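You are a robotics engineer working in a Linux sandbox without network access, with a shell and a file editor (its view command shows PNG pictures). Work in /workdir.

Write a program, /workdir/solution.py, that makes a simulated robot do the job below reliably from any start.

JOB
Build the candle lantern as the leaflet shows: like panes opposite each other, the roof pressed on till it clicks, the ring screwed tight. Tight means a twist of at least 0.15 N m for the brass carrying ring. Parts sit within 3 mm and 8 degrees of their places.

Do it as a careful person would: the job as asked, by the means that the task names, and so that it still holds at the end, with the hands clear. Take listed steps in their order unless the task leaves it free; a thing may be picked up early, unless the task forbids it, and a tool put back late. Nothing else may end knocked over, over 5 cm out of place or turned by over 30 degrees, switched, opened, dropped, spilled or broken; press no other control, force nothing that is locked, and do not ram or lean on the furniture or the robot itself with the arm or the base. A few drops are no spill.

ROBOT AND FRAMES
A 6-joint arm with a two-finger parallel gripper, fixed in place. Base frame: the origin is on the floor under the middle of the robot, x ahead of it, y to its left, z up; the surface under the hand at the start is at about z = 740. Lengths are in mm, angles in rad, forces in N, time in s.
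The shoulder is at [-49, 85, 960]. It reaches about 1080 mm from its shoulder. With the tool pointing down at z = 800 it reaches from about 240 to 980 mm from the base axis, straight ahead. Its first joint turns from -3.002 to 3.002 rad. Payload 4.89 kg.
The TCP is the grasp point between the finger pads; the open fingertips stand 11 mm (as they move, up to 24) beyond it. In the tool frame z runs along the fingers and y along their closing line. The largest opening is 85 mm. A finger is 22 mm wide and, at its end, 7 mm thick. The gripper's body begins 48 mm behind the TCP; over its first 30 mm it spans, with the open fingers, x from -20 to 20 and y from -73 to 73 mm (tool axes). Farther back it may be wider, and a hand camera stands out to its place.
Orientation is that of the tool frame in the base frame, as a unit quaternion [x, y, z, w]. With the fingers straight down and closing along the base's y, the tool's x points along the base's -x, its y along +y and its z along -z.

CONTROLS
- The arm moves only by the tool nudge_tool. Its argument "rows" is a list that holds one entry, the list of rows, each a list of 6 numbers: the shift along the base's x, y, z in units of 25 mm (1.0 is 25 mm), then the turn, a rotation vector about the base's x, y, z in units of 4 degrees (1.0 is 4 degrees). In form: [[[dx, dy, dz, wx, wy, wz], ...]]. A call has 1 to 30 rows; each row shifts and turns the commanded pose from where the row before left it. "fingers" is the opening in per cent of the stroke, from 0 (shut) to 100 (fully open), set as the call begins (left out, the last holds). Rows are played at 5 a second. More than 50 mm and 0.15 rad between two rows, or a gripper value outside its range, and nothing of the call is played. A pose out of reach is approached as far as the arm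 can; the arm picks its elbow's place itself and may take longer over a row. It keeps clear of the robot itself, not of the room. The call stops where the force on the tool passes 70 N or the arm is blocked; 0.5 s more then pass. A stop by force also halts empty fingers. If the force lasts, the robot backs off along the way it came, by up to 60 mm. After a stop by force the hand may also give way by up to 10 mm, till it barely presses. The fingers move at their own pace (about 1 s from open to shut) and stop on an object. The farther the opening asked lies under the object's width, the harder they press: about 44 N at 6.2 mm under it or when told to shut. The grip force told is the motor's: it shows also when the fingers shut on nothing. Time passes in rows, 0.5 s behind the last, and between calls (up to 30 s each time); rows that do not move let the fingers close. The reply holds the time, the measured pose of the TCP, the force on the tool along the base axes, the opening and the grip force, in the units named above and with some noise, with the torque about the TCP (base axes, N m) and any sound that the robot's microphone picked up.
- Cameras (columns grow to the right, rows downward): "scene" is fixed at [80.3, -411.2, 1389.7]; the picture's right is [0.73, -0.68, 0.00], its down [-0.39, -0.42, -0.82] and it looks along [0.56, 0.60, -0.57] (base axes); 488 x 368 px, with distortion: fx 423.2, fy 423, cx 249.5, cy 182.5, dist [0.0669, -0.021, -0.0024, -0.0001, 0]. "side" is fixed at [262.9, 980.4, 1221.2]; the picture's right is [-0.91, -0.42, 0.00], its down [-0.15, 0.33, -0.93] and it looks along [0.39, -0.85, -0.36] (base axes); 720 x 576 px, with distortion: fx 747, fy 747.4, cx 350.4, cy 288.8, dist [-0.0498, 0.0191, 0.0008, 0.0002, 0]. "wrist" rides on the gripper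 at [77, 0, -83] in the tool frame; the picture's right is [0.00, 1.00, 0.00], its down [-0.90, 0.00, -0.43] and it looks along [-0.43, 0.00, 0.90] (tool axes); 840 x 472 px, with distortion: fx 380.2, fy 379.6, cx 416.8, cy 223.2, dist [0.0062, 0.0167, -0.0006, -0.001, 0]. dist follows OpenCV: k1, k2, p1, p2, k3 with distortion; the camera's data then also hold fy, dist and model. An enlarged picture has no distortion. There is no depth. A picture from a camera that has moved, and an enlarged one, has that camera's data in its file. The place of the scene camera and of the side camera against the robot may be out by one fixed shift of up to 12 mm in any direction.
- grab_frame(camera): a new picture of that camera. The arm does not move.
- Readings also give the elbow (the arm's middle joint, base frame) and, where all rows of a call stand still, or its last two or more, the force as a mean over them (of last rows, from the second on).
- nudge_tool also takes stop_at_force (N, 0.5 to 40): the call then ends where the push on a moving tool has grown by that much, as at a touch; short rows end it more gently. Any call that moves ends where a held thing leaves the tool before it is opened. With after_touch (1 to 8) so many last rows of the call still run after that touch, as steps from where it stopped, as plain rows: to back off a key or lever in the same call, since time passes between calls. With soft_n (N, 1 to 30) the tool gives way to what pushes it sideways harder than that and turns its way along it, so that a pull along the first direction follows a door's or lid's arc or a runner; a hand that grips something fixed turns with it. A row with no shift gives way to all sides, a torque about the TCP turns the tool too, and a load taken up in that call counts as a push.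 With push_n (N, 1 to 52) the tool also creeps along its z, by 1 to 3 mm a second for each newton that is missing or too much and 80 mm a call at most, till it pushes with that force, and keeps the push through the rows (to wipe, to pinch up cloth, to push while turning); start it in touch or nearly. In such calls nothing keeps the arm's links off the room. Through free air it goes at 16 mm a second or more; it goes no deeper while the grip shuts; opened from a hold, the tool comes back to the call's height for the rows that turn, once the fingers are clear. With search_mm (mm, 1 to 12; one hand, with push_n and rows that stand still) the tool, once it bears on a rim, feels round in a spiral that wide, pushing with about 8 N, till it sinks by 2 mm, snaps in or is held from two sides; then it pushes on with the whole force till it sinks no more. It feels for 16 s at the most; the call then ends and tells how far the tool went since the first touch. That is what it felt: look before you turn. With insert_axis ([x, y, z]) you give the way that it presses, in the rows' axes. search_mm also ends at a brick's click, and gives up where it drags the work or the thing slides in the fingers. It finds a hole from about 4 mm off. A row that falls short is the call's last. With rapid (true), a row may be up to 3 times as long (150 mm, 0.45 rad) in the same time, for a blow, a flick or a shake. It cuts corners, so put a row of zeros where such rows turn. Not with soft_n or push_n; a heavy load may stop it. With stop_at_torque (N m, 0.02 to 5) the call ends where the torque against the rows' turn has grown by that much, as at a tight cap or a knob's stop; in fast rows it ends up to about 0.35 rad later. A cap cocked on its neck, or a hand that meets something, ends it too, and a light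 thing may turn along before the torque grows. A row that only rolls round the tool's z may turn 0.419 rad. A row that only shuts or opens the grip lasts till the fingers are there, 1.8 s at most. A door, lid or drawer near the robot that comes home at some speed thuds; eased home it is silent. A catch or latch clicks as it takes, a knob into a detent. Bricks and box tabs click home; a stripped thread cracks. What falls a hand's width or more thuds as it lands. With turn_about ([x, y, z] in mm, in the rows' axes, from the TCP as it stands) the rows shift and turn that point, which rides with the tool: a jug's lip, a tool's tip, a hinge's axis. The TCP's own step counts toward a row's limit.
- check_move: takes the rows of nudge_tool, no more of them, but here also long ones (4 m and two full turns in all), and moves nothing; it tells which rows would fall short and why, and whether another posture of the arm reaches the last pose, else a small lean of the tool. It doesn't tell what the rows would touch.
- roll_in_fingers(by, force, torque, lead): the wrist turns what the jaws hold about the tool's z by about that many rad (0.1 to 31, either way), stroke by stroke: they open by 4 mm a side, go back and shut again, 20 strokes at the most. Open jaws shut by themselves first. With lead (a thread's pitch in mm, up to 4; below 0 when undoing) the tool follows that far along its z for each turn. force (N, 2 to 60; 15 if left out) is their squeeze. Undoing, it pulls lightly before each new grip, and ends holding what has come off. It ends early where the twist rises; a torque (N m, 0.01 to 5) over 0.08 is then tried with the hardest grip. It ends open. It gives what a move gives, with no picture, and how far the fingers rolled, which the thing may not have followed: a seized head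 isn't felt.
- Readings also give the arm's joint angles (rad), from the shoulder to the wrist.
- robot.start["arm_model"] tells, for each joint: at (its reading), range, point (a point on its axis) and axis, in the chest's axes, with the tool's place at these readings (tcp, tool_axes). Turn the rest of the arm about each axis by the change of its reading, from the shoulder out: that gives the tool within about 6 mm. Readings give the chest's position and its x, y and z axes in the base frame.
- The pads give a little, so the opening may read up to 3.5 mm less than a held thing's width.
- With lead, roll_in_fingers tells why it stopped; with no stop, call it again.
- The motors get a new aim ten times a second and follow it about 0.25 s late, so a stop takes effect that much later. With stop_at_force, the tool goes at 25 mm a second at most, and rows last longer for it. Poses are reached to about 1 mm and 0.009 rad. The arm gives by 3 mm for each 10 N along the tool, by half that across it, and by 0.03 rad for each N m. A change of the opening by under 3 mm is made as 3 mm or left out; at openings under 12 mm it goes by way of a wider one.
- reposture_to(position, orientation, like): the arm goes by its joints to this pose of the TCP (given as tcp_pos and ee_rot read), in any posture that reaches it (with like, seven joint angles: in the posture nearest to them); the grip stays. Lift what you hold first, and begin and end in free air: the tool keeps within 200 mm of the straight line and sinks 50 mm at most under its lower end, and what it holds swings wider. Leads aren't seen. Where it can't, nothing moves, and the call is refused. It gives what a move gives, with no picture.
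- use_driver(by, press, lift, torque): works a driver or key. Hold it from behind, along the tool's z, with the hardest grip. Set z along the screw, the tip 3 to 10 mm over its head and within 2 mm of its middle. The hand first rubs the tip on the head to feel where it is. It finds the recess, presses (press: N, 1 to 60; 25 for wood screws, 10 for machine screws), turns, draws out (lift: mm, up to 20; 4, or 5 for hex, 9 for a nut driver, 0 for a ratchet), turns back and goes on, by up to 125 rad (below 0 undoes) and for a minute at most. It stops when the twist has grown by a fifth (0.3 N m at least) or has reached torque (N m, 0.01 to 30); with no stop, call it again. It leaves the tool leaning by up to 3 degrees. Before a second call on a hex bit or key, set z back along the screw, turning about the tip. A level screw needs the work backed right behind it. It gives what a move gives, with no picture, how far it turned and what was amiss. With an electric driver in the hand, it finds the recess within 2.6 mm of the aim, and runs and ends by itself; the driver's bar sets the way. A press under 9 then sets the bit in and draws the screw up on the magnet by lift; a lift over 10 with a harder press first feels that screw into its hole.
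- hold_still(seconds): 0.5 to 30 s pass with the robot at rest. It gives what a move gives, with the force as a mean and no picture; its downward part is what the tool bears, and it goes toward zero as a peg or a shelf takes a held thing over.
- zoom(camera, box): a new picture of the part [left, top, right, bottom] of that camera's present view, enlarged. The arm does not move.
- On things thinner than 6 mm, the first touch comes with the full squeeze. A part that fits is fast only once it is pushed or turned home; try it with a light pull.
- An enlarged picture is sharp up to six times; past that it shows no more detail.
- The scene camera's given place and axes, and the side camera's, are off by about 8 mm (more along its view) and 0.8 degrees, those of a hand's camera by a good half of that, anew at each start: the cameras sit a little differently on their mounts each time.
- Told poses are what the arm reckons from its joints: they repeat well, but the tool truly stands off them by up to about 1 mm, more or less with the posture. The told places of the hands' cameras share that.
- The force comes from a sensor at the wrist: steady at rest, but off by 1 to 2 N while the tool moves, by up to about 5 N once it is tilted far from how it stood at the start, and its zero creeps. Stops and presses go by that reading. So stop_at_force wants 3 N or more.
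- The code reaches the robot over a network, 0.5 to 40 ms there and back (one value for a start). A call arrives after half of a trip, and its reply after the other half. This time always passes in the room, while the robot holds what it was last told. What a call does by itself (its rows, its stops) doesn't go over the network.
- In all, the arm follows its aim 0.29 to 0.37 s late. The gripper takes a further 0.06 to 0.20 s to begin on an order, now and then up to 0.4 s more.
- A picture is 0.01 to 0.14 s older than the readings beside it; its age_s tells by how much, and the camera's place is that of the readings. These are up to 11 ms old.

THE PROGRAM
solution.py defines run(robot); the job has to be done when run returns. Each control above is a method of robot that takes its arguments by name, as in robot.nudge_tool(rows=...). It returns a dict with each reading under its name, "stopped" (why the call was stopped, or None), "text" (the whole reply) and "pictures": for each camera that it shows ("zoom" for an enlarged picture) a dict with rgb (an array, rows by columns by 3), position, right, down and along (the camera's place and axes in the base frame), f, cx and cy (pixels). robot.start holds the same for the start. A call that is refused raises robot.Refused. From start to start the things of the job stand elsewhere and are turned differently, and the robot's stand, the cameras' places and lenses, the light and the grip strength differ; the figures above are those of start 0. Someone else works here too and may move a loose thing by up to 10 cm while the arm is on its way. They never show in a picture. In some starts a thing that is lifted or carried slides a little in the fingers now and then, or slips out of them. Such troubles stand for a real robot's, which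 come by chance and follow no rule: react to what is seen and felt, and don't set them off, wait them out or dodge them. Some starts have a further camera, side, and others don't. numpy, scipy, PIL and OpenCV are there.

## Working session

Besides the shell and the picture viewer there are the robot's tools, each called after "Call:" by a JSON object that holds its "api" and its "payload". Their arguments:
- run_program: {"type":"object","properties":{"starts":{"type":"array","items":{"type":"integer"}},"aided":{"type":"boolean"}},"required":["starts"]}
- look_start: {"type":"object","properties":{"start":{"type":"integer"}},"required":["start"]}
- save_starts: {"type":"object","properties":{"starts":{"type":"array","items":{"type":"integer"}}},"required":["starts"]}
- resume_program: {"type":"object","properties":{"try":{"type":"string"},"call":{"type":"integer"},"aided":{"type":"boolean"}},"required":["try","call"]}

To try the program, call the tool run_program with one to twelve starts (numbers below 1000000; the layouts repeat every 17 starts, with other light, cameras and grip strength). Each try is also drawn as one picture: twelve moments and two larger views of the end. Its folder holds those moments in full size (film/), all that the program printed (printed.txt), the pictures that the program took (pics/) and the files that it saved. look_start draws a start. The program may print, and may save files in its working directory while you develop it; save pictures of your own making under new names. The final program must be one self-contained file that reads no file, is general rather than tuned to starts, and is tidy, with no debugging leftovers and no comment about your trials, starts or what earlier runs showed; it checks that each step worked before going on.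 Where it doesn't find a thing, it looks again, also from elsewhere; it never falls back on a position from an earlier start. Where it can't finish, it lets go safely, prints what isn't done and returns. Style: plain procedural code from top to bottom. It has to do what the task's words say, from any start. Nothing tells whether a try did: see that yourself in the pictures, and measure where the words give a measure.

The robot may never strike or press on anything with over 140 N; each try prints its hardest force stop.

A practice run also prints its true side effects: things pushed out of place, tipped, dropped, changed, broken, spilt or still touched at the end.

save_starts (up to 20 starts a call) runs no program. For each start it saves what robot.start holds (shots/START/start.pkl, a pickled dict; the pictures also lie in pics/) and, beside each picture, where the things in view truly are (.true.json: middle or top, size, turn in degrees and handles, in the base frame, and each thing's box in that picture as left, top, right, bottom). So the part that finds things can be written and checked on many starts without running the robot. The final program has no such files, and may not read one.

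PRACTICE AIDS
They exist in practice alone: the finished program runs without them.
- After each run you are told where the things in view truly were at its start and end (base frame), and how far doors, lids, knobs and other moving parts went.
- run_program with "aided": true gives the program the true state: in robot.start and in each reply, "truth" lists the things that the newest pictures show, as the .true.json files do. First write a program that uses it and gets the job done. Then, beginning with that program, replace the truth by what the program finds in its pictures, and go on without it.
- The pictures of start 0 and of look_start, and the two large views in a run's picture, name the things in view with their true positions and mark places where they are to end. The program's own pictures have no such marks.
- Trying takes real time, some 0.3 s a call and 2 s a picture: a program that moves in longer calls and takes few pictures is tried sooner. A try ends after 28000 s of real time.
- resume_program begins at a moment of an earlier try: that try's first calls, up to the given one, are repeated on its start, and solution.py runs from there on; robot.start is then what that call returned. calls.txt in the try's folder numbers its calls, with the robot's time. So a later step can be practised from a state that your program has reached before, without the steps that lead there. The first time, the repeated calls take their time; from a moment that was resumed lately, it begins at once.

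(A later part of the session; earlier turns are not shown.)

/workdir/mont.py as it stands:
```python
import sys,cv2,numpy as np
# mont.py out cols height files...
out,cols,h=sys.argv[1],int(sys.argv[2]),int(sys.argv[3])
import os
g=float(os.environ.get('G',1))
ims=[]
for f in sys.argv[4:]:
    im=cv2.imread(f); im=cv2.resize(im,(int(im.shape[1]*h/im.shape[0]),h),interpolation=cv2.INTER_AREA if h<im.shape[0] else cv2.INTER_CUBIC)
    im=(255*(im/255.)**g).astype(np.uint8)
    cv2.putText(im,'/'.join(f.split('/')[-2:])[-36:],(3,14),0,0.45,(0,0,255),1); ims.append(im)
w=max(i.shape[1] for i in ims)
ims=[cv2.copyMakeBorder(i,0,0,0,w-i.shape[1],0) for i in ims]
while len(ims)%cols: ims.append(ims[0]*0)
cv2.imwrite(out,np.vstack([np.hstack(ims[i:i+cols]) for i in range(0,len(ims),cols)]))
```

Call:
{"api": "run_program", "payload": {"starts": [3,4,6,7,8,9,10,11], "aided": true}}

```text
start 3: the program ran to its end; ended at 166 s after 105 calls; force stops 0; side effects: none; picture: runs/015_start3/film.png
truly, at the start (base frame, mm): cast lantern frame middle [706.0, 419.0, 801.0], turned -2.0 degrees; brass candle cup middle [582.0, 118.0, 760.0], turned 152.0 degrees; beeswax candle middle [654.0, 19.0, 768.0], turned -85.0 degrees; amber glass pane middle [589.0, 551.0, 800.0], turned -22.0 degrees; green glass pane middle [619.0, 625.0, 800.0], turned -22.0 degrees; amber glass pane middle [604.0, 588.0, 800.0], turned -22.0 degrees; green glass pane middle [635.0, 662.0, 800.0], turned -22.0 degrees; chimney cowl middle [563.0, 284.0, 747.0], turned -173.0 degrees; copper lantern roof middle [575.0, -87.0, 780.0], turned 110.0 degrees; brass carrying ring middle [536.0, 359.0, 747.0], turned -34.0 degrees; slotted pane rack middle [612.0, 606.0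, 752.0], turned -22.0 degrees
truly, at the end (base frame, mm): cast lantern frame middle [706.0, 419.0, 801.0], turned -2.0 degrees; brass candle cup middle [582.0, 118.0, 760.0], turned 152.0 degrees; beeswax candle middle [654.0, 19.0, 768.0], turned -85.0 degrees; amber glass pane middle [589.0, 551.0, 800.0], turned -22.0 degrees; green glass pane middle [619.0, 625.0, 800.0], turned -22.0 degrees; amber glass pane middle [604.0, 588.0, 800.0], turned -22.0 degrees; green glass pane middle [635.0, 662.0, 800.0], turned -22.0 degrees; chimney cowl middle [563.0, 284.0, 747.0], turned -173.0 degrees; copper lantern roof middle [575.0, -87.0, 780.0], turned 110.0 degrees; brass carrying ring middle [536.0, 359.0, 747.0], turned -34.0 degrees
Not fitted: cup, candle, first amber pane, second amber pane, first green pane, second green pane, roof, cowl, ring (the lantern is not to be seen).

start 4: the program ran to its end; ended at 418 s after 275 calls; force stops 0; side effects: none; picture: runs/015_start4/film.png
truly, at the start (base frame, mm): cast lantern frame middle [519.0, 573.0, 801.0], turned -69.0 degrees; brass candle cup middle [803.0, 328.0, 760.0], turned -139.0 degrees; beeswax candle middle [750.0, 40.0, 768.0], turned 15.0 degrees; amber glass pane middle [706.0, 558.0, 800.0], turned 12.0 degrees; green glass pane middle [690.0, 636.0, 800.0], turned 12.0 degrees; amber glass pane middle [698.0, 597.0, 800.0], turned 12.0 degrees; green glass pane middle [681.0, 675.0, 800.0], turned 12.0 degrees; chimney cowl middle [631.0, 15.0, 747.0], turned -43.0 degrees; copper lantern roof middle [574.0, 305.0, 780.0], turned -172.0 degrees; brass carrying ring middle [561.0, 722.0, 747.0], turned 76.0 degrees
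truly, at the end (base frame, mm): cast lantern frame middle [519.0, 573.0, 801.0], turned -69.0 degrees; brass candle cup middle [519.0, 573.0, 774.0], turned 128.0 degrees; beeswax candle middle [519.0, 573.0, 806.0], turned 54.0 degrees; amber glass pane middle [503.0, 617.0, 806.0], turned 21.0 degrees; green glass pane middle [691.0, 633.0, 800.0], turned 12.0 degrees; amber glass pane middle [536.0, 529.0, 806.0], turned 21.0 degrees; green glass pane middle [475.0, 556.0, 806.0], turned 111.0 degrees; chimney cowl middle [631.0, 15.0, 747.0], turned -43.0 degrees; copper lantern roof middle [574.0, 305.0, 780.0], turned -172.0 degrees; brass carrying ring middle [561.0, 722.0, 747.0], turned 76.0 degrees; slotted pane rack middle [694.0, 616.0, 752.0], turned 12.0 degrees
338.0 the first green pane slipped out of the fingers
394.4 the second green pane is not in the rack
397.9 the second green pane is not in the rack
401.0 the second green pane is not in the rack
404.3 the second green pane is not in the rack
407.7 the second green pane is not in the rack
411.0 the second green pane is not in the rack
414.5 the second green pane is not in the rack
417.8 the second green pane is not in the rack
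Not fitted: second green pane, roof, cowl, ring (the second green pane is not in the rack).

start 6: the program ran to its end; ended at 850 s after 500 calls; force stops 0; side effects: none; picture: runs/015_start6/film.png
truly, at the start (base frame, mm): cast lantern frame middle [560.0, 246.0, 801.0], turned 0.0 degrees; brass candle cup middle [778.0, 295.0, 760.0], turned -108.0 degrees; beeswax candle middle [648.0, 287.0, 768.0], turned -78.0 degrees; amber glass pane middle [750.0, 447.0, 800.0], turned -22.0 degrees; green glass pane middle [780.0, 521.0, 800.0], turned -22.0 degrees; amber glass pane middle [765.0, 484.0, 800.0], turned -22.0 degrees; green glass pane middle [795.0, 558.0, 800.0], turned -22.0 degrees; chimney cowl middle [602.0, -48.0, 747.0], turned 17.0 degrees; copper lantern roof middle [834.0, 45.0, 780.0], turned -94.0 degrees; brass carrying ring middle [620.0, 420.0, 747.0], turned 156.0 degrees
truly, at the end (base frame, mm): cast lantern frame middle [560.0, 246.0, 801.0], turned 0.0 degrees; brass candle cup middle [560.0, 247.0, 774.0], turned -127.0 degrees; beeswax candle middle [560.0, 246.0, 806.0], turned -94.0 degrees; amber glass pane middle [560.0, 293.0, 806.0], turned 0.0 degrees; green glass pane middle [513.0, 246.0, 806.0], turned 90.0 degrees; amber glass pane middle [560.0, 199.0, 806.0], turned 0.0 degrees; green glass pane middle [607.0, 246.0, 806.0], turned 89.0 degrees; chimney cowl middle [561.0, 246.0, 919.0], turned 35.0 degrees; copper lantern roof middle [560.0, 246.0, 894.0], turned -89.0 degrees; brass carrying ring middle [560.0, 246.0, 949.0], turned 176.0 degrees
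505.6 the ring slipped out of the fingers
The lantern is built.

start 7: the program ran to its end; ended at 840 s after 481 calls; force stops 0; side effects: none; picture: runs/015_start7/film.png
truly, at the start (base frame, mm): cast lantern frame middle [570.0, 220.0, 801.0], turned 103.0 degrees; brass candle cup middle [673.0, 93.0, 760.0], turned -164.0 degrees; beeswax candle middle [732.0, -97.0, 768.0], turned -163.0 degrees; amber glass pane middle [703.0, 393.0, 800.0], turned -27.0 degrees; green glass pane middle [739.0, 465.0, 800.0], turned -27.0 degrees; amber glass pane middle [721.0, 429.0, 800.0], turned -27.0 degrees; green glass pane middle [758.0, 500.0, 800.0], turned -27.0 degrees; chimney cowl middle [913.0, -61.0, 747.0], turned -103.0 degrees; copper lantern roof middle [848.0, 119.0, 780.0], turned -137.0 degrees; brass carrying ring middle [825.0, 276.0, 747.0], turned -134.0 degrees
truly, at the end (base frame, mm): cast lantern frame middle [570.0, 220.0, 801.0], turned 103.0 degrees; brass candle cup middle [571.0, 220.0, 774.0], turned -140.0 degrees; beeswax candle middle [571.0, 220.0, 806.0], turned -135.0 degrees; amber glass pane middle [560.0, 266.0, 806.0], turned 13.0 degrees; green glass pane middle [617.0, 232.0, 806.0], turned -77.0 degrees; amber glass pane middle [581.0, 174.0, 806.0], turned 13.0 degrees; green glass pane middle [525.0, 210.0, 806.0], turned -77.0 degrees; chimney cowl middle [571.0, 220.0, 919.0], turned -74.0 degrees; copper lantern roof middle [570.0, 220.0, 894.0], turned -167.0 degrees; brass carrying ring middle [570.0, 220.0, 949.0], turned -168.0 degrees
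The lantern is built.

start 8: the program ran to its end; ended at 957 s after 612 calls; force stops 0; side effects: none; picture: runs/015_start8/film.png
truly, at the start (base frame, mm): cast lantern frame middle [704.0, 147.0, 801.0], turned -52.0 degrees; brass candle cup middle [518.0, 63.0, 760.0], turned -158.0 degrees; beeswax candle middle [547.0, 133.0, 768.0], turned -81.0 degrees; amber glass pane middle [580.0, 337.0, 800.0], turned -34.0 degrees; green glass pane middle [625.0, 403.0, 800.0], turned -34.0 degrees; amber glass pane middle [602.0, 370.0, 800.0], turned -34.0 degrees; green glass pane middle [647.0, 436.0, 800.0], turned -34.0 degrees; chimney cowl middle [701.0, -27.0, 747.0], turned 50.0 degrees; copper lantern roof middle [946.0, -23.0, 780.0], turned 91.0 degrees; brass carrying ring middle [756.0, 519.0, 747.0], turned 32.0 degrees; slotted pane rack middle [614.0, 386.0, 752.0], turned -34.0 degrees
truly, at the end (base frame, mm): cast lantern frame middle [704.0, 147.0, 801.0], turned -52.0 degrees; brass candle cup middle [705.0, 147.0, 774.0], turned -130.0 degrees; beeswax candle middle [704.0, 148.0, 806.0], turned -40.0 degrees; amber glass pane middle [675.0, 184.0, 806.0], turned 38.0 degrees; green glass pane middle [742.0, 176.0, 806.0], turned -52.0 degrees; amber glass pane middle [734.0, 111.0, 806.0], turned 38.0 degrees; green glass pane middle [668.0, 118.0, 806.0], turned -52.0 degrees; chimney cowl middle [705.0, 148.0, 919.0], turned 114.0 degrees; copper lantern roof middle [704.0, 147.0, 894.0], turned 128.0 degrees; brass carrying ring middle [704.0, 147.0, 949.0], turned 165.0 degrees
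525.8 the ring slipped out of the fingers
The lantern is built.

start 9: the program ran to its end; ended at 871 s after 876 calls; force stops 0; side effects: lantern roof is still touched; picture: runs/015_start9/film.png
truly, at the start (base frame, mm): cast lantern frame middle [599.0, 339.0, 801.0], turned 169.0 degrees; brass candle cup middle [531.0, 181.0, 760.0], turned 49.0 degrees; beeswax candle middle [817.0, 327.0, 768.0], turned -26.0 degrees; amber glass pane middle [629.0, 447.0, 800.0], turned -5.0 degrees; green glass pane middle [636.0, 526.0, 800.0], turned -5.0 degrees; amber glass pane middle [632.0, 487.0, 800.0], turned -5.0 degrees; green glass pane middle [639.0, 566.0, 800.0], turned -5.0 degrees; chimney cowl middle [759.0, -6.0, 747.0], turned -129.0 degrees; copper lantern roof middle [665.0, 140.0, 780.0], turned 161.0 degrees; brass carrying ring middle [771.0, 383.0, 747.0], turned -10.0 degrees
truly, at the end (base frame, mm): cast lantern frame middle [601.0, 341.0, 801.0], turned 171.0 degrees; brass candle cup middle [602.0, 341.0, 774.0], turned 37.0 degrees; beeswax candle middle [602.0, 341.0, 806.0], turned -43.0 degrees; amber glass pane middle [555.0, 348.0, 806.0], turned 81.0 degrees; green glass pane middle [609.0, 388.0, 806.0], turned -9.0 degrees; amber glass pane middle [648.0, 334.0, 806.0], turned 81.0 degrees; green glass pane middle [594.0, 294.0, 806.0], turned -9.0 degrees; chimney cowl middle [759.0, -6.0, 747.0], turned -129.0 degrees; copper lantern roof middle [610.0, 339.0, 902.0], turned -178.0 degrees; brass carrying ring middle [771.0, 383.0, 747.0], turned -10.0 degrees; slotted pane rack middle [634.0, 507.0, 752.0], turned -5.0 degrees; lantern leaflet middle [980.0, 201.0, 873.0], turned -82.0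 degrees
482.4 the roof does not go into its place
587.6 the roof does not go into its place
651.8 the roof does not go into its place
695.0 the roof does not go into its place
738.8 the roof does not go into its place
782.7 the roof does not go into its place
826.9 the roof does not go into its place
870.8 the roof does not go into its place
Not fitted: roof, cowl, ring (the roof does not go into its place).

start 10: the program ran to its end; ended at 174 s after 106 calls; force stops 0; side effects: none; picture: runs/015_start10/film.png
truly, at the start (base frame, mm): cast lantern frame middle [769.0, 306.0, 801.0], turned 134.0 degrees; brass candle cup middle [473.0, 383.0, 760.0], turned -144.0 degrees; beeswax candle middle [643.0, 239.0, 768.0], turned 71.0 degrees; amber glass pane middle [620.0, 480.0, 800.0], turned -13.0 degrees; green glass pane middle [639.0, 558.0, 800.0], turned -13.0 degrees; amber glass pane middle [629.0, 519.0, 800.0], turned -13.0 degrees; green glass pane middle [648.0, 597.0, 800.0], turned -13.0 degrees; chimney cowl middle [542.0, -18.0, 747.0], turned -131.0 degrees; copper lantern roof middle [790.0, 93.0, 780.0], turned 63.0 degrees; brass carrying ring middle [860.0, 476.0, 747.0], turned 107.0 degrees
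truly, at the end (base frame, mm): cast lantern frame middle [769.0, 306.0, 801.0], turned 134.0 degrees; brass candle cup middle [473.0, 383.0, 760.0], turned -144.0 degrees; beeswax candle middle [643.0, 239.0, 768.0], turned 71.0 degrees; amber glass pane middle [620.0, 480.0, 800.0], turned -13.0 degrees; green glass pane middle [639.0, 558.0, 800.0], turned -13.0 degrees; amber glass pane middle [629.0, 519.0, 800.0], turned -13.0 degrees; green glass pane middle [648.0, 597.0, 800.0], turned -13.0 degrees; chimney cowl middle [542.0, -18.0, 747.0], turned -131.0 degrees; copper lantern roof middle [790.0, 93.0, 780.0], turned 63.0 degrees; brass carrying ring middle [860.0, 476.0, 747.0], turned 107.0 degrees
Not fitted: cup, candle, first amber pane, second amber pane, first green pane, second green pane, roof, cowl, ring (the lantern is not to be seen).

start 11: the program ran to its end; ended at 933 s after 520 calls; force stops 0; side effects: none; picture: runs/015_start11/film.png
truly, at the start (base frame, mm): cast lantern frame middle [583.0, 445.0, 801.0], turned -64.0 degrees; brass candle cup middle [872.0, 279.0, 760.0], turned -140.0 degrees; beeswax candle middle [726.0, 77.0, 768.0], turned -86.0 degrees; amber glass pane middle [779.0, 381.0, 800.0], turned -34.0 degrees; green glass pane middle [824.0, 448.0, 800.0], turned -34.0 degrees; amber glass pane middle [801.0, 414.0, 800.0], turned -34.0 degrees; green glass pane middle [846.0, 481.0, 800.0], turned -34.0 degrees; chimney cowl middle [620.0, -10.0, 747.0], turned -155.0 degrees; copper lantern roof middle [711.0, 214.0, 780.0], turned -157.0 degrees; brass carrying ring middle [562.0, 263.0, 747.0], turned -66.0 degrees
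truly, at the end (base frame, mm): cast lantern frame middle [583.0, 445.0, 801.0], turned -64.0 degrees; brass candle cup middle [583.0, 445.0, 774.0], turned 61.0 degrees; beeswax candle middle [582.0, 446.0, 806.0], turned -60.0 degrees; amber glass pane middle [562.0, 488.0, 806.0], turned 26.0 degrees; green glass pane middle [541.0, 425.0, 806.0], turned 116.0 degrees; amber glass pane middle [604.0, 403.0, 806.0], turned 26.0 degrees; green glass pane middle [625.0, 466.0, 806.0], turned 116.0 degrees; chimney cowl middle [582.0, 445.0, 919.0], turned -110.0 degrees; copper lantern roof middle [583.0, 445.0, 894.0], turned -154.0 degrees; brass carrying ring middle [583.0, 445.0, 949.0], turned 24.0 degrees
86.5 the cup slipped out of the fingers
The lantern is built.
```

```bash
cd /workdir && grep -h "left the tool" -B1 -A2 runs/015_start*/log.txt | grep -vE "SETB|^--" | cut -c1-130; echo; for s in 3 10; do grep examine runs/015_start$s/log.txt | head -3 | cut -c1-130; done; grep -E "redness" runs/015_start4/log.txt | head -6; echo; grep -vE "settle|TRUE" runs/015_start9/log.txt | grep -A16 "examine roof" | cut -c1-170 | head -20;  rm -f v/a.png && python3 mont.py v/a.png 3 330 runs/015_start{3,10}/d001*.jpg $(ls runs/015_start4/d*rack.jpg | sed -n '4,5p')  $(ls runs/015_start9/d*.jpg | grep -A1 -m1 horoof)
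```

```text
  83.6   shut 29.9 [ 0.  -0.5 51.1] yaw 0.2 tilt 179.6 [0.2, -0.3, 0.2]
  86.5    !! [871.6, 279.8, 896.0] 0.0 [0.0, -0.1, -0.2] ['stopped in row 4: the held thing left the tool; the commanded pose is n
  89.7 examine cup [870.3 309.7 767.6] yaw 93.0 tilt 109.0 [0.94, 0.5, 0.32, 0.37, 0.36, 0.0] d008
 336.3   shut 2.8 [ -0.4   0.4 108. ] yaw -0.1 tilt 179.5 [0.3, 0.2, 0.5]
 338.0    !! [690.1, 636.5, 886.3] 0.0 [-0.1, 0.7, -0.4] ['stopped in row 5: the held thing left the tool; the commanded pose is n
 341.4 examine rack [693.9 616.4 740. ] yaw -167.9 tilt 0.0 [0.79, 0.58, 0.79] d039
 498.4   shut 38.1 [12.7  0.1 39.7] yaw -0.6 tilt 134.8 [0.8, 0.5, -1.3]
 499.9    !! [528.6, 448.4, 801.8] 3.5 [0.3, -0.4, -1.7] ['stopped in row 6: the held thing left the tool; the commanded pose is n
 509.0 examine ring [506.1 423.8 750.5] yaw 52.6 tilt 99.4 [0.99, 0.61] d067
 517.8   shut 37.6 [13.6 -1.1 40. ] yaw -0.4 tilt 135.5 [-2.0, 1.1, 0.1]
 521.8    !! [620.1, 599.1, 802.4] 0.0 [0.0, 0.7, -0.3] ['stopped in row 9: the held thing left the tool; the commanded pose is no
 530.5 examine ring [601.1 609.8 750.5] yaw -22.8 tilt 99.4 [0.99, 0.99, 0.66] d067

  40.2 examine lantern [706.2 420.8 740. ] yaw -2.2 tilt 0.0 [0.58, 0.58] d001
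  44.1 examine lantern [706.4 420.7 740. ] yaw -2.2 tilt 0.0 [0.6, 0.6] d002
  51.8 examine lantern [706.6 420.7 740. ] yaw -2.2 tilt 0.0 [0.58, 0.58] d003
  39.7 examine lantern [774.4 310.8 740. ] yaw 43.8 tilt 0.0 [0.46, 0.46] d001
  43.8 examine lantern [774.1 310.9 740. ] yaw 43.8 tilt 0.0 [0.47, 0.47] d002
  51.6 examine lantern [774.1 310.7 740. ] yaw 43.9 tilt 0.0 [0.45, 0.23] d003
 223.9 redness [-4.6 -5.1  4.   4.1]
 275.8 redness [-4.6 -5.2  4. ]
 324.9 redness [-4.6 -5.2]
 341.4 redness [-4.6  2.3]
 394.4 redness [2.3]
 397.9 redness [2.3]

 365.8 examine roof [664.8 140.4 740. ] yaw 70.6 tilt 0.0 [1.0, 1.0] d047
 365.8 grip roof [664.8 140.4 800.4] yaw -19.4 tilt 180.0 47.96 0
 371.0   there roof [-0.4  0.  -0.9] 0.96 d048
 380.5   there roof [-0.2  0.4 -0.2] 0.99 d049
 382.2   shut 38.1 [-0.3  0.1 61.1] yaw -0.1 tilt 179.7 [-0.4, 0.6, -0.2]
 387.8   hold roof [-1.8  0.  -1.9] [0.45, 0.49, 0.37, 0.34, 0.33] free [-3.7  0.  -0.4] yaw 0.0 tilt 0.4 0.48 d050
 389.2   lantern [-0.1 -0.4  0. ] yaw 0.1 tilt 0.0 0.93 d051
 392.9   down roof (0, 0) True 5.31 [0.2, 0.8, -0.1]
 392.9   hold roof [-1.3  0.1  0.6] [0.48, 0.38, 0.35, 0.24, 0.48] free [-1.5  0.1 -0.1] yaw 0.0 tilt 1.4 0.49 d052
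 396.5   hold roof [-0.4  0.1  0.7] [0.47, 0.31, 0.28, 0.25, 0.47] free [-2.1  0.1  1.4] yaw -0.0 tilt 1.3 0.42 d053
 398.1   lantern [ 0.1  0.1 -0. ] yaw 0.0 tilt 0.0 0.95 d054
 402.5   down roof (0, 0) True 7.13 [0.8, 1.5, -1.5]
 402.5   hold roof [-0.9  0.   0.5] [0.46, 0.38, 0.34, 0.33, 0.46] free [-1.1  0.1 -0.5] yaw 0.0 tilt 2.1 0.49 d055
 406.1   hold roof [-0.8 -0.1  0.4] [0.46, 0.34, 0.31, 0.26, 0.44] free [-2.3 -0.2  0.6] yaw 0.0 tilt 2.4 0.44 d056
 407.7   lantern [ 0.1 -0.2 -0. ] yaw -0.0 tilt 0.0 0.95 d057
 416.8   down roof (0, 0) True 8.46 [0.2, 0.3, -1.8]
 416.8   hold roof [-0.6 -0.1  0.5] [0.45, 0.39, 0.37, 0.36, 0.45] free [-0.9 -0.2 -0.5] yaw -0.0 tilt 2.5 0.5 d058
```

View /workdir/v/a.png

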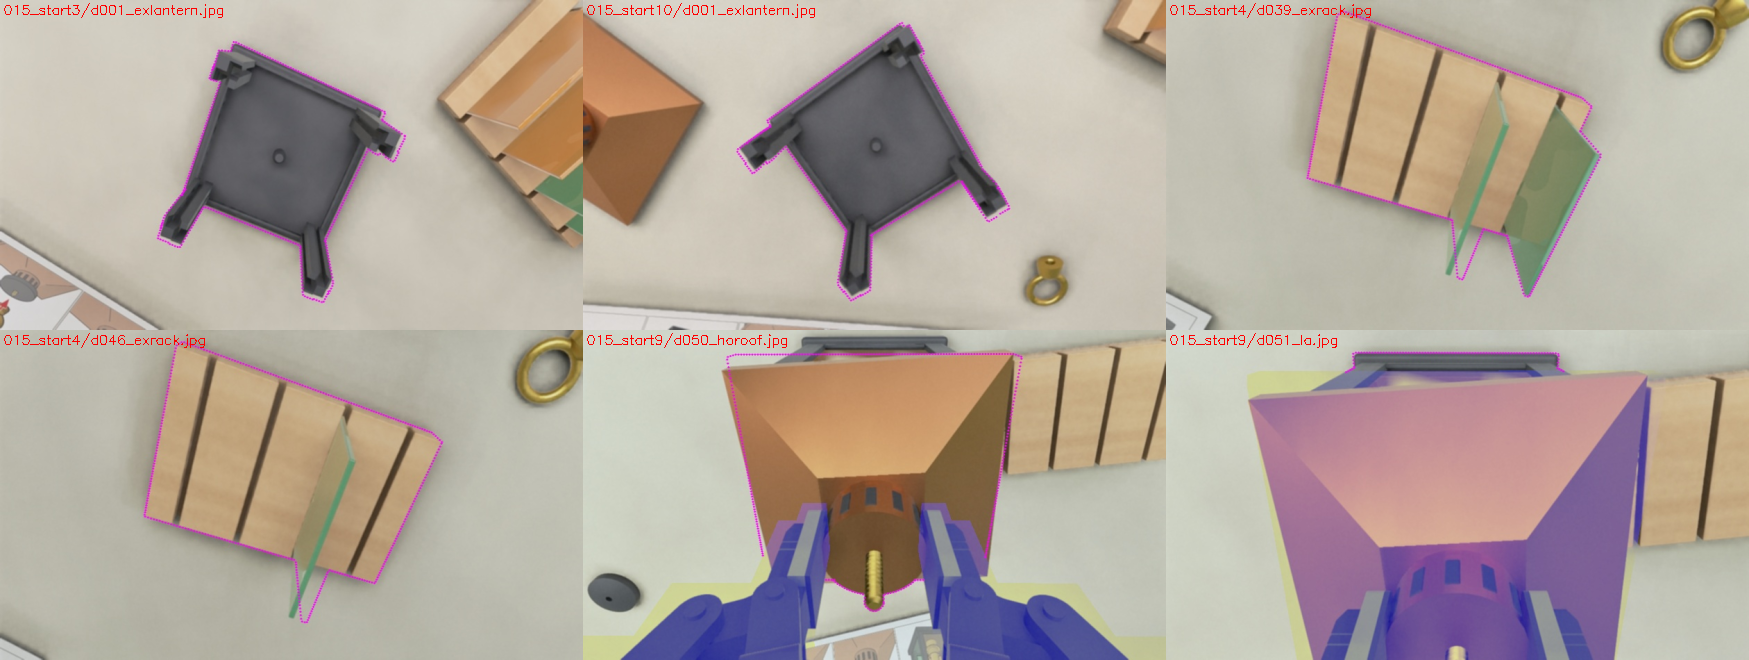

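```bash
cd /workdir && wc -l dev.py && sed -n 1,330p dev.py
```

```text
1033 dev.py
"""Builds the candle lantern: cup, candle, amber panes, green panes, roof, cowl and ring.

Poses are 4 x 4 matrices in the base frame, in mm and degrees. A part's own frame lies in the middle
of its foot. Parts are found in the wrist camera by colour and placed by fitting their outlines.
"""
import cv2
import numpy as np
from numpy.linalg import inv, norm
from scipy.optimize import least_squares
from scipy.spatial.transform import Rotation
import pickle, os, time  #DEV


class Setback(Exception):
    """A step did not work out."""


# ---------------------------------------------------------------- geometry

def shift(x=0.0, y=0.0, z=0.0):
    pose = np.eye(4)
    pose[:3, 3] = x, y, z
    return pose


def twist(step):
    """The pose for a shift and a rotation vector."""
    pose = shift(*step[:3])
    pose[:3, :3] = cv2.Rodrigues(np.radians(step[3:6]))[0]
    return pose


def turn(axis, angle):
    return twist(np.eye(6)[3 + "xyz".index(axis)] * angle)


def apply(pose, points):
    return points @ pose[:3, :3].T + pose[:3, 3]


def heading(pose):
    return np.degrees(np.arctan2(-pose[0, 1], pose[1, 1]))


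def tilt_of(pose):
    return np.degrees(np.arccos(np.clip(pose[2, 2], -1, 1)))


def at_height(pose, z):
    return shift(z=z - pose[2, 3]) @ pose


def lathe(*profile, sides=32):
    """The corners of a round convex piece, from (radius, height) pairs."""
    angle = np.arange(sides) * 2 * np.pi / sides
    return np.vstack([np.c_[r * np.cos(angle), r * np.sin(angle), np.full(sides, z)] for r, z in profile])


def stack(*levels):
    """The corners of a convex piece, from rectangles (x from, x to, y from, y to, height)."""
    return np.array([(x, y, z) for x0, x1, y0, y1, z in levels for x in (x0, x1) for y in (y0, y1)], float)


def box(x0, x1, y0, y1, z0, z1):
    return stack((x0, x1, y0, y1, z0), (x0, x1, y0, y1, z1))


def square(*levels):
    return stack(*[(-half, half, -half, half, z) for half, z in levels])


def frame_shape():
    corner = [stack((43.5, 53, 43.5, 53, 14), (43.5, 53, 43.5, 53, 116), (45.5, 52, 45.5, 52, 122)),
              stack((49, 53, 39, 45.5, 14), (49, 53, 39, 45.5, 116), (51, 52.5, 39, 45.5, 122)),
              stack((39, 45.5, 49, 53, 14), (39, 45.5, 49, 53, 116), (39, 45.5, 51, 52.5, 122)),
              stack((39, 45, 39, 45, 14), (39, 45, 39, 45, 116), (39, 43, 39, 43, 122)),
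              box(-45, 45, 49, 53, 14, 20)]
    base = square((55, 0), (57.2, 1), (58, 3), (58, 11), (57.2, 13), (55, 14))
    return [base] + [apply(turn("z", angle), piece) for angle in (0, 90, 180, 270) for piece in corner]


def ring_shape():
    wire = lathe((3.15, 0), sides=12) + [0, 15.05, 0]
    hoop = [apply(shift(z=28.6) @ turn("x", angle), wire) for angle in range(0, 361, 15)]
    return [lathe((10.4, 0), (8.8, 11.2), (5.5, 14.5))] + [np.vstack(pair) for pair in zip(hoop, hoop[1:])]


# ---------------------------------------------------------------- the kit and the robot

TABLE = 740.0
UPRIGHT = np.eye(4)
DOWN = turn("y", 180)
STILL = [0.0] * 6
LONGEST_STRETCH = 806
WIDEST_ROLL = 165

# shape: convex pieces. period: the turn after which it looks the same when upright (0 if round).
# pivot, girth: where along its axis it is gripped when it lies, and how wide it is there.
# rests: the tilts at which it can rest, each with the pivot's height.
# width, hold, grips: for the grip from above, the opening, the fingertips' height over the foot, and
# the turn between two such grips. mouth, seat: the foot's height where it meets its place, and when home.
PARTS = {
    "lantern": dict(shape=frame_shape(), colour="solid", period=90, pivot=0, rests={0: 0}),
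    "rack": dict(shape=[box(-50, 50, -80, 80, 0, 24)], colour="tinted", period=360, pivot=0, rests={0: 0}),
    "cup": dict(shape=[lathe((16, 0), (16, 3), (13, 14)), lathe((13, 14), (21, 21), (21, 24)),
                       lathe((15.5, 24), (15.5, 40))],
                colour="brass", period=0, pivot=22.5, girth=42, rests={0: 22.5, 77: 20.8, 109: 20.3, 180: 17.5},
                width=31, hold=27, grips=15, mouth=28, seat=14),
    "candle": dict(shape=[lathe((10, 0), (11, 2), (11, 52), (7, 56))],
                   colour="wax", period=0, pivot=32, girth=22, rests={0: 32, 90: 11, 180: 24},
                   width=22, hold=32, grips=15, mouth=54, seat=38),
    "pane": dict(shape=[box(-43, 43, -1.5, 1.5, 0, 104)], colour="tinted",
                 width=3, hold=84, grips=180, mouth=122, seat=14),
    "edge": dict(shape=[box(-43, 43, -1.5, 1.5, 103.8, 104)], colour="tinted"),
    "roof": dict(shape=[square((60, 0), (60, 9), (21, 36)), lathe((19.2, 36), (19.2, 58)),
                        lathe((2.8, 58), (2.8, 79), (2, 80))],
                 colour="tinted", period=90, pivot=0, rests={0: 0},
                 width=38, hold=37.5, grips=90, mouth=122, seat=114),
    "cowl": dict(shape=[lathe((27, 0), (27, 8), (7, 13))],
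                 colour="dark", period=0, pivot=5, girth=54, rests={0: 5, 90: 27, 180: 8},
                 width=54, hold=1.5, grips=15, mouth=194, seat=172),
    "ring": dict(shape=ring_shape(), colour="yellow", period=180, pivot=28.6, girth=37.5, rests={0: 28.6, 99.4: 5.8},
                 width=37.5, hold=18, grips=180, mouth=194, seat=185),
}

state = {}
np.set_printoptions(precision=1, suppress=True, linewidth=200)  #DEV
def log(*a):  #DEV
    with open('log.txt', 'a') as f: print('%6.1f' % state['reading']['time'], *[ps(x) if getattr(x, 'shape', 0) == (4, 4) else round(float(x), 2) if isinstance(x, (float, np.floating)) else x for x in a], file=f)  #DEV
def ps(T): return '%s yaw %.1f tilt %.1f' % (T[:3, 3], np.degrees(np.arctan2(-T[0, 1], T[1, 1])), np.degrees(np.arccos(np.clip(T[2, 2], -1, 1))))  #DEV
def draw(view, shape, T, tag):  #DEV
    im = (255 * (view['rgb'][..., ::-1] / 255.) ** 0.7).astype(np.uint8).copy(); im[view['hidden'] > 0, 0] = 150  #DEV
    for u in outline(view, shape, T)[1]: cv2.circle(im, tuple(np.round(u * 16).astype(int)), 14, (255, 0, 255), -1, cv2.LINE_AA, 4)  #DEV
    state['n'] = state.get('n', 0) + 1; cv2.imwrite('d%03d_%s.jpg' % (state['n'], tag.replace(' ', '')), im); return 'd%03d' % state['n']  #DEV


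def part(name):
    return PARTS[name.split()[-1]]


def shape_of(name):
    """A thing's pieces, with those of the parts that sit in it."""
    inside = state["contents"].get(name, {})
    return part(name)["shape"] + [apply(pose, piece) for other, pose in inside.items() for piece in part(other)["shape"]]


def fingertip(opening):
    """How far the fingertips stand beyond the TCP."""
    return np.sqrt(57.5 ** 2 - (opening / 2 - 5.5) ** 2) - 33


def finger_boxes(opening):
    inner, end = opening / 2, fingertip(opening)
    one = [box(-11, 11, inner, inner + 8, end - 20, end),
           box(-12, 12, inner, inner + 14, end - 42, end - 13),
           box(-14, 14, inner - 1, inner + 34, -60, end - 44),
           box(-20, 20, inner - 2, inner + 42, -60, end - 64)]
    return one + [piece * [1, -1, 1] for piece in one]


def hand_boxes(opening):
    body = [box(-20, 20, -73, 73, -80, -48), box(-40, 40, -40, 40, -240, -55),
            box(30, 97, -24, 24, -135, -76), box(-55, -30, -30, 30, -122, -80)]
    return finger_boxes(opening) + body


def arm_at(position, axis):
    """The three wrist joints for this place and axis of the tool, and the direction that roll counts from."""
    wrist = position - 242 * axis
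    x, y = (wrist - state["shoulder"])[:2]
    swing = np.arctan2(y, x) - np.arcsin(min(1, 134 / np.hypot(x, y)))
    side = np.array([-np.sin(swing), np.cos(swing), 0])
    out = np.cross(axis, side) / norm(np.cross(axis, side))
    return np.array([wrist, wrist - 100 * out, wrist - 100 * out - 134 * side]), out


def stretch(pose):
    return norm(arm_at(pose[:3, 3], pose[:3, 2])[0][2] - state["shoulder"])


def roll(pose):
    out = arm_at(pose[:3, 3], pose[:3, 2])[1]
    return np.degrees(np.arctan2(out @ pose[:3, 1], -out @ pose[:3, 0]))


def reachable(pose):
    return 200 < stretch(pose) < LONGEST_STRETCH and abs(roll(pose)) < WIDEST_ROLL


def tool_pose(position, axis=(0, 0, -1), angle=0.0):
    """The tool's pose with this axis and roll, leaning outward if the arm's reach calls for it."""
    position = np.array(position, float)
    outward = (position - state["shoulder"]) * [1, 1, 0]
    for lean in np.arange(0, 1.2, 0.01):
        z = axis + lean * outward / norm(outward)
        z /= norm(z)
        joints, out = arm_at(position, z)
        if norm(joints[2] - state["shoulder"]) < LONGEST_STRETCH + 2:
            break
    pose = shift(*position)
    pose[:3, :3] = np.c_[-out, np.cross(out, z), z]
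    return pose @ turn("z", angle)


# ---------------------------------------------------------------- room for the hand

def cloud(shape):
    """Points spread over a shape."""
    points = []
    for piece in shape:
        corners = piece[::1 + len(piece) // 25]
        points += [(corners[:, None] * share + corners * (1 - share)).reshape(-1, 3) for share in (0.25, 0.5)]
    points = np.vstack(points)
    return points[np.unique(np.round(points / 7), axis=0, return_index=True)[1]]


def obstacles(skip=None):
    """Points on the leaflet and on all things but `skip` and the one in the hand."""
    points = [state["leaflet"]]
    for name, pose in state["places"].items():
        if name not in (skip, state["held"]):
            points.append(apply(pose, state["clouds"][name.split()[-1]]))
    return np.vstack(points)


def clearance(pose, boxes, points):
    """The least distance of the points from boxes that ride with the tool, and from the arm's wrist."""
    points = points[norm(points[:, :2] - pose[:2, 3], axis=1) < 450]
    local = apply(inv(pose), points)
    least = np.inf
    for corners in boxes:
        least = min(least, np.maximum(corners.min(0) - local, local - corners.max(0)).max(1).min(initial=np.inf))
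    for joint in arm_at(pose[:3, 3], pose[:3, 2])[0]:
        least = min(least, norm(points - joint, axis=1).min(initial=joint[2] - TABLE) - 65)
    return least


# ---------------------------------------------------------------- moving

def tool():
    pose = shift(*state["reading"]["tcp_pos"])
    pose[:3, :3] = Rotation.from_quat(state["reading"]["ee_rot"]).as_matrix()
    return pose


def nudge(rows, **options):
    """Plays the rows and tells whether they were stopped; raises Setback if the held part is gone."""
    reading = state["robot"].nudge_tool(rows=[np.array(rows, float).tolist()], **options)
    state["reading"] = reading
    state["sounds"] += " ".join(line for line in reading["text"].splitlines() if line.startswith("heard"))
    extra = [l[:110] for l in reading['text'].split('\n') if l.split(':')[0] not in ('time','tcp_pos','ee_rot','ft_force','moment','opening','grip_force','joint angles','elbow','chest position','chest axes',"joints allow a turn about the tool's z of",'mean force') and 'as much as was asked' not in l]  #DEV
    if extra: log('   !!', reading['tcp_pos'], reading['opening'], reading['ft_force'], extra)  #DEV
    if state["held"] and (reading["opening"] < part(state["held"])["width"] / 3 or "left the tool" in reading["text"]):
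        name, state["held"] = state["held"], None
        state["places"][name] = at_height(tool() @ state["in hand"], TABLE)
        raise Setback(f"the {name} slipped out of the fingers")
    return bool(reading["stopped"])


def move(goal, step=40.0, **options):
    """Goes straight to the goal, `step` mm a row, and tells whether it was stopped on the way."""
    start = last = tool()
    ends = [np.r_[pose[:3, 3], pose[:3, 2], roll(pose)] for pose in (start, goal)]
    change = ends[1] - ends[0]
    count = int(max(norm(change[:3]) / step, norm(change[3:6]) / 0.07, abs(change[6]) / 7)) + 1
    rows = []
    for k in range(1, count + 1):
        between = ends[0] + change * k / count
        pose = tool_pose(between[:3], between[3:6], between[6])
        rotation = Rotation.from_matrix(pose[:3, :3] @ last[:3, :3].T).as_rotvec(degrees=True)
        pieces = int(norm(rotation) / 8.4) + 1
        rows += [np.r_[(pose[:3, 3] - last[:3, 3]) / 25, rotation / 4] / pieces] * pieces
        last = pose
    rows.append(STILL)
    return any(nudge(rows[k:k + 30], **options) for k in range(0, len(rows), 30))


def go(goal, step=40.0, **options):
    if move(goal, step, **options):
        raise Setback("the hand met something on its way")


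def settle(goal, point=(0, 0, 0)):
    """Trims the pose until this point of the tool's frame is where the goal puts it."""
    point = np.array(point, float)
    for trim in range(8):
        error = apply(goal, point) - apply(tool(), point)
        if norm(error * [1, 1, 0.3]) < 0.25 + 0.06 * trim:
            break
        nudge([np.r_[np.clip(error, -5, 5) / 25, 0, 0, 0], STILL])
    log('   settle', trim, apply(goal, point) - apply(tool(), point), Rotation.from_matrix(goal[:3, :3].T @ tool()[:3, :3]).as_rotvec(degrees=True))  #DEV


def rise(height, step=25.0):
    if tool()[2, 3] < height - 1:
        go(at_height(tool(), height), step)


def lower(depth, step=1.5, force=5):
    """Goes straight down and tells whether it touched something."""
    return move(shift(z=-depth) @ tool(), step, stop_at_force=force)


def travel(goal):
    """Goes to the goal, or to above it if the things on the way call for more height."""
    start, points = tool(), obstacles()
    depth = 30
    if state["held"]:
        load = apply(start @ state["in hand"], np.vstack(shape_of(state["held"])))
        depth = max(depth, start[2, 3] - load[:, 2].min())
    way = np.linspace(start[:2, 3], goal[:2, 3], 20)
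    near = norm(points[:, None, :2] - way, axis=2).min(1) < 110
    height = points[near, 2].max(initial=TABLE) + depth + 25
    rise(height)
    go(at_height(goal, max(height, goal[2, 3])))


def jaws(opening):
    nudge([STILL] * 2, fingers=float(np.clip(opening / 0.85, 0, 100)))


# ---------------------------------------------------------------- pictures

def project(view, pose, points):
    seen = apply(inv(view["told"] @ state["eye"]) @ pose, points) @ view["lens"].T
    return seen[..., :2] / np.maximum(seen[..., 2:], 5)


def on_level(view, pixel, height):
    """The point at this height that a pixel shows."""
```

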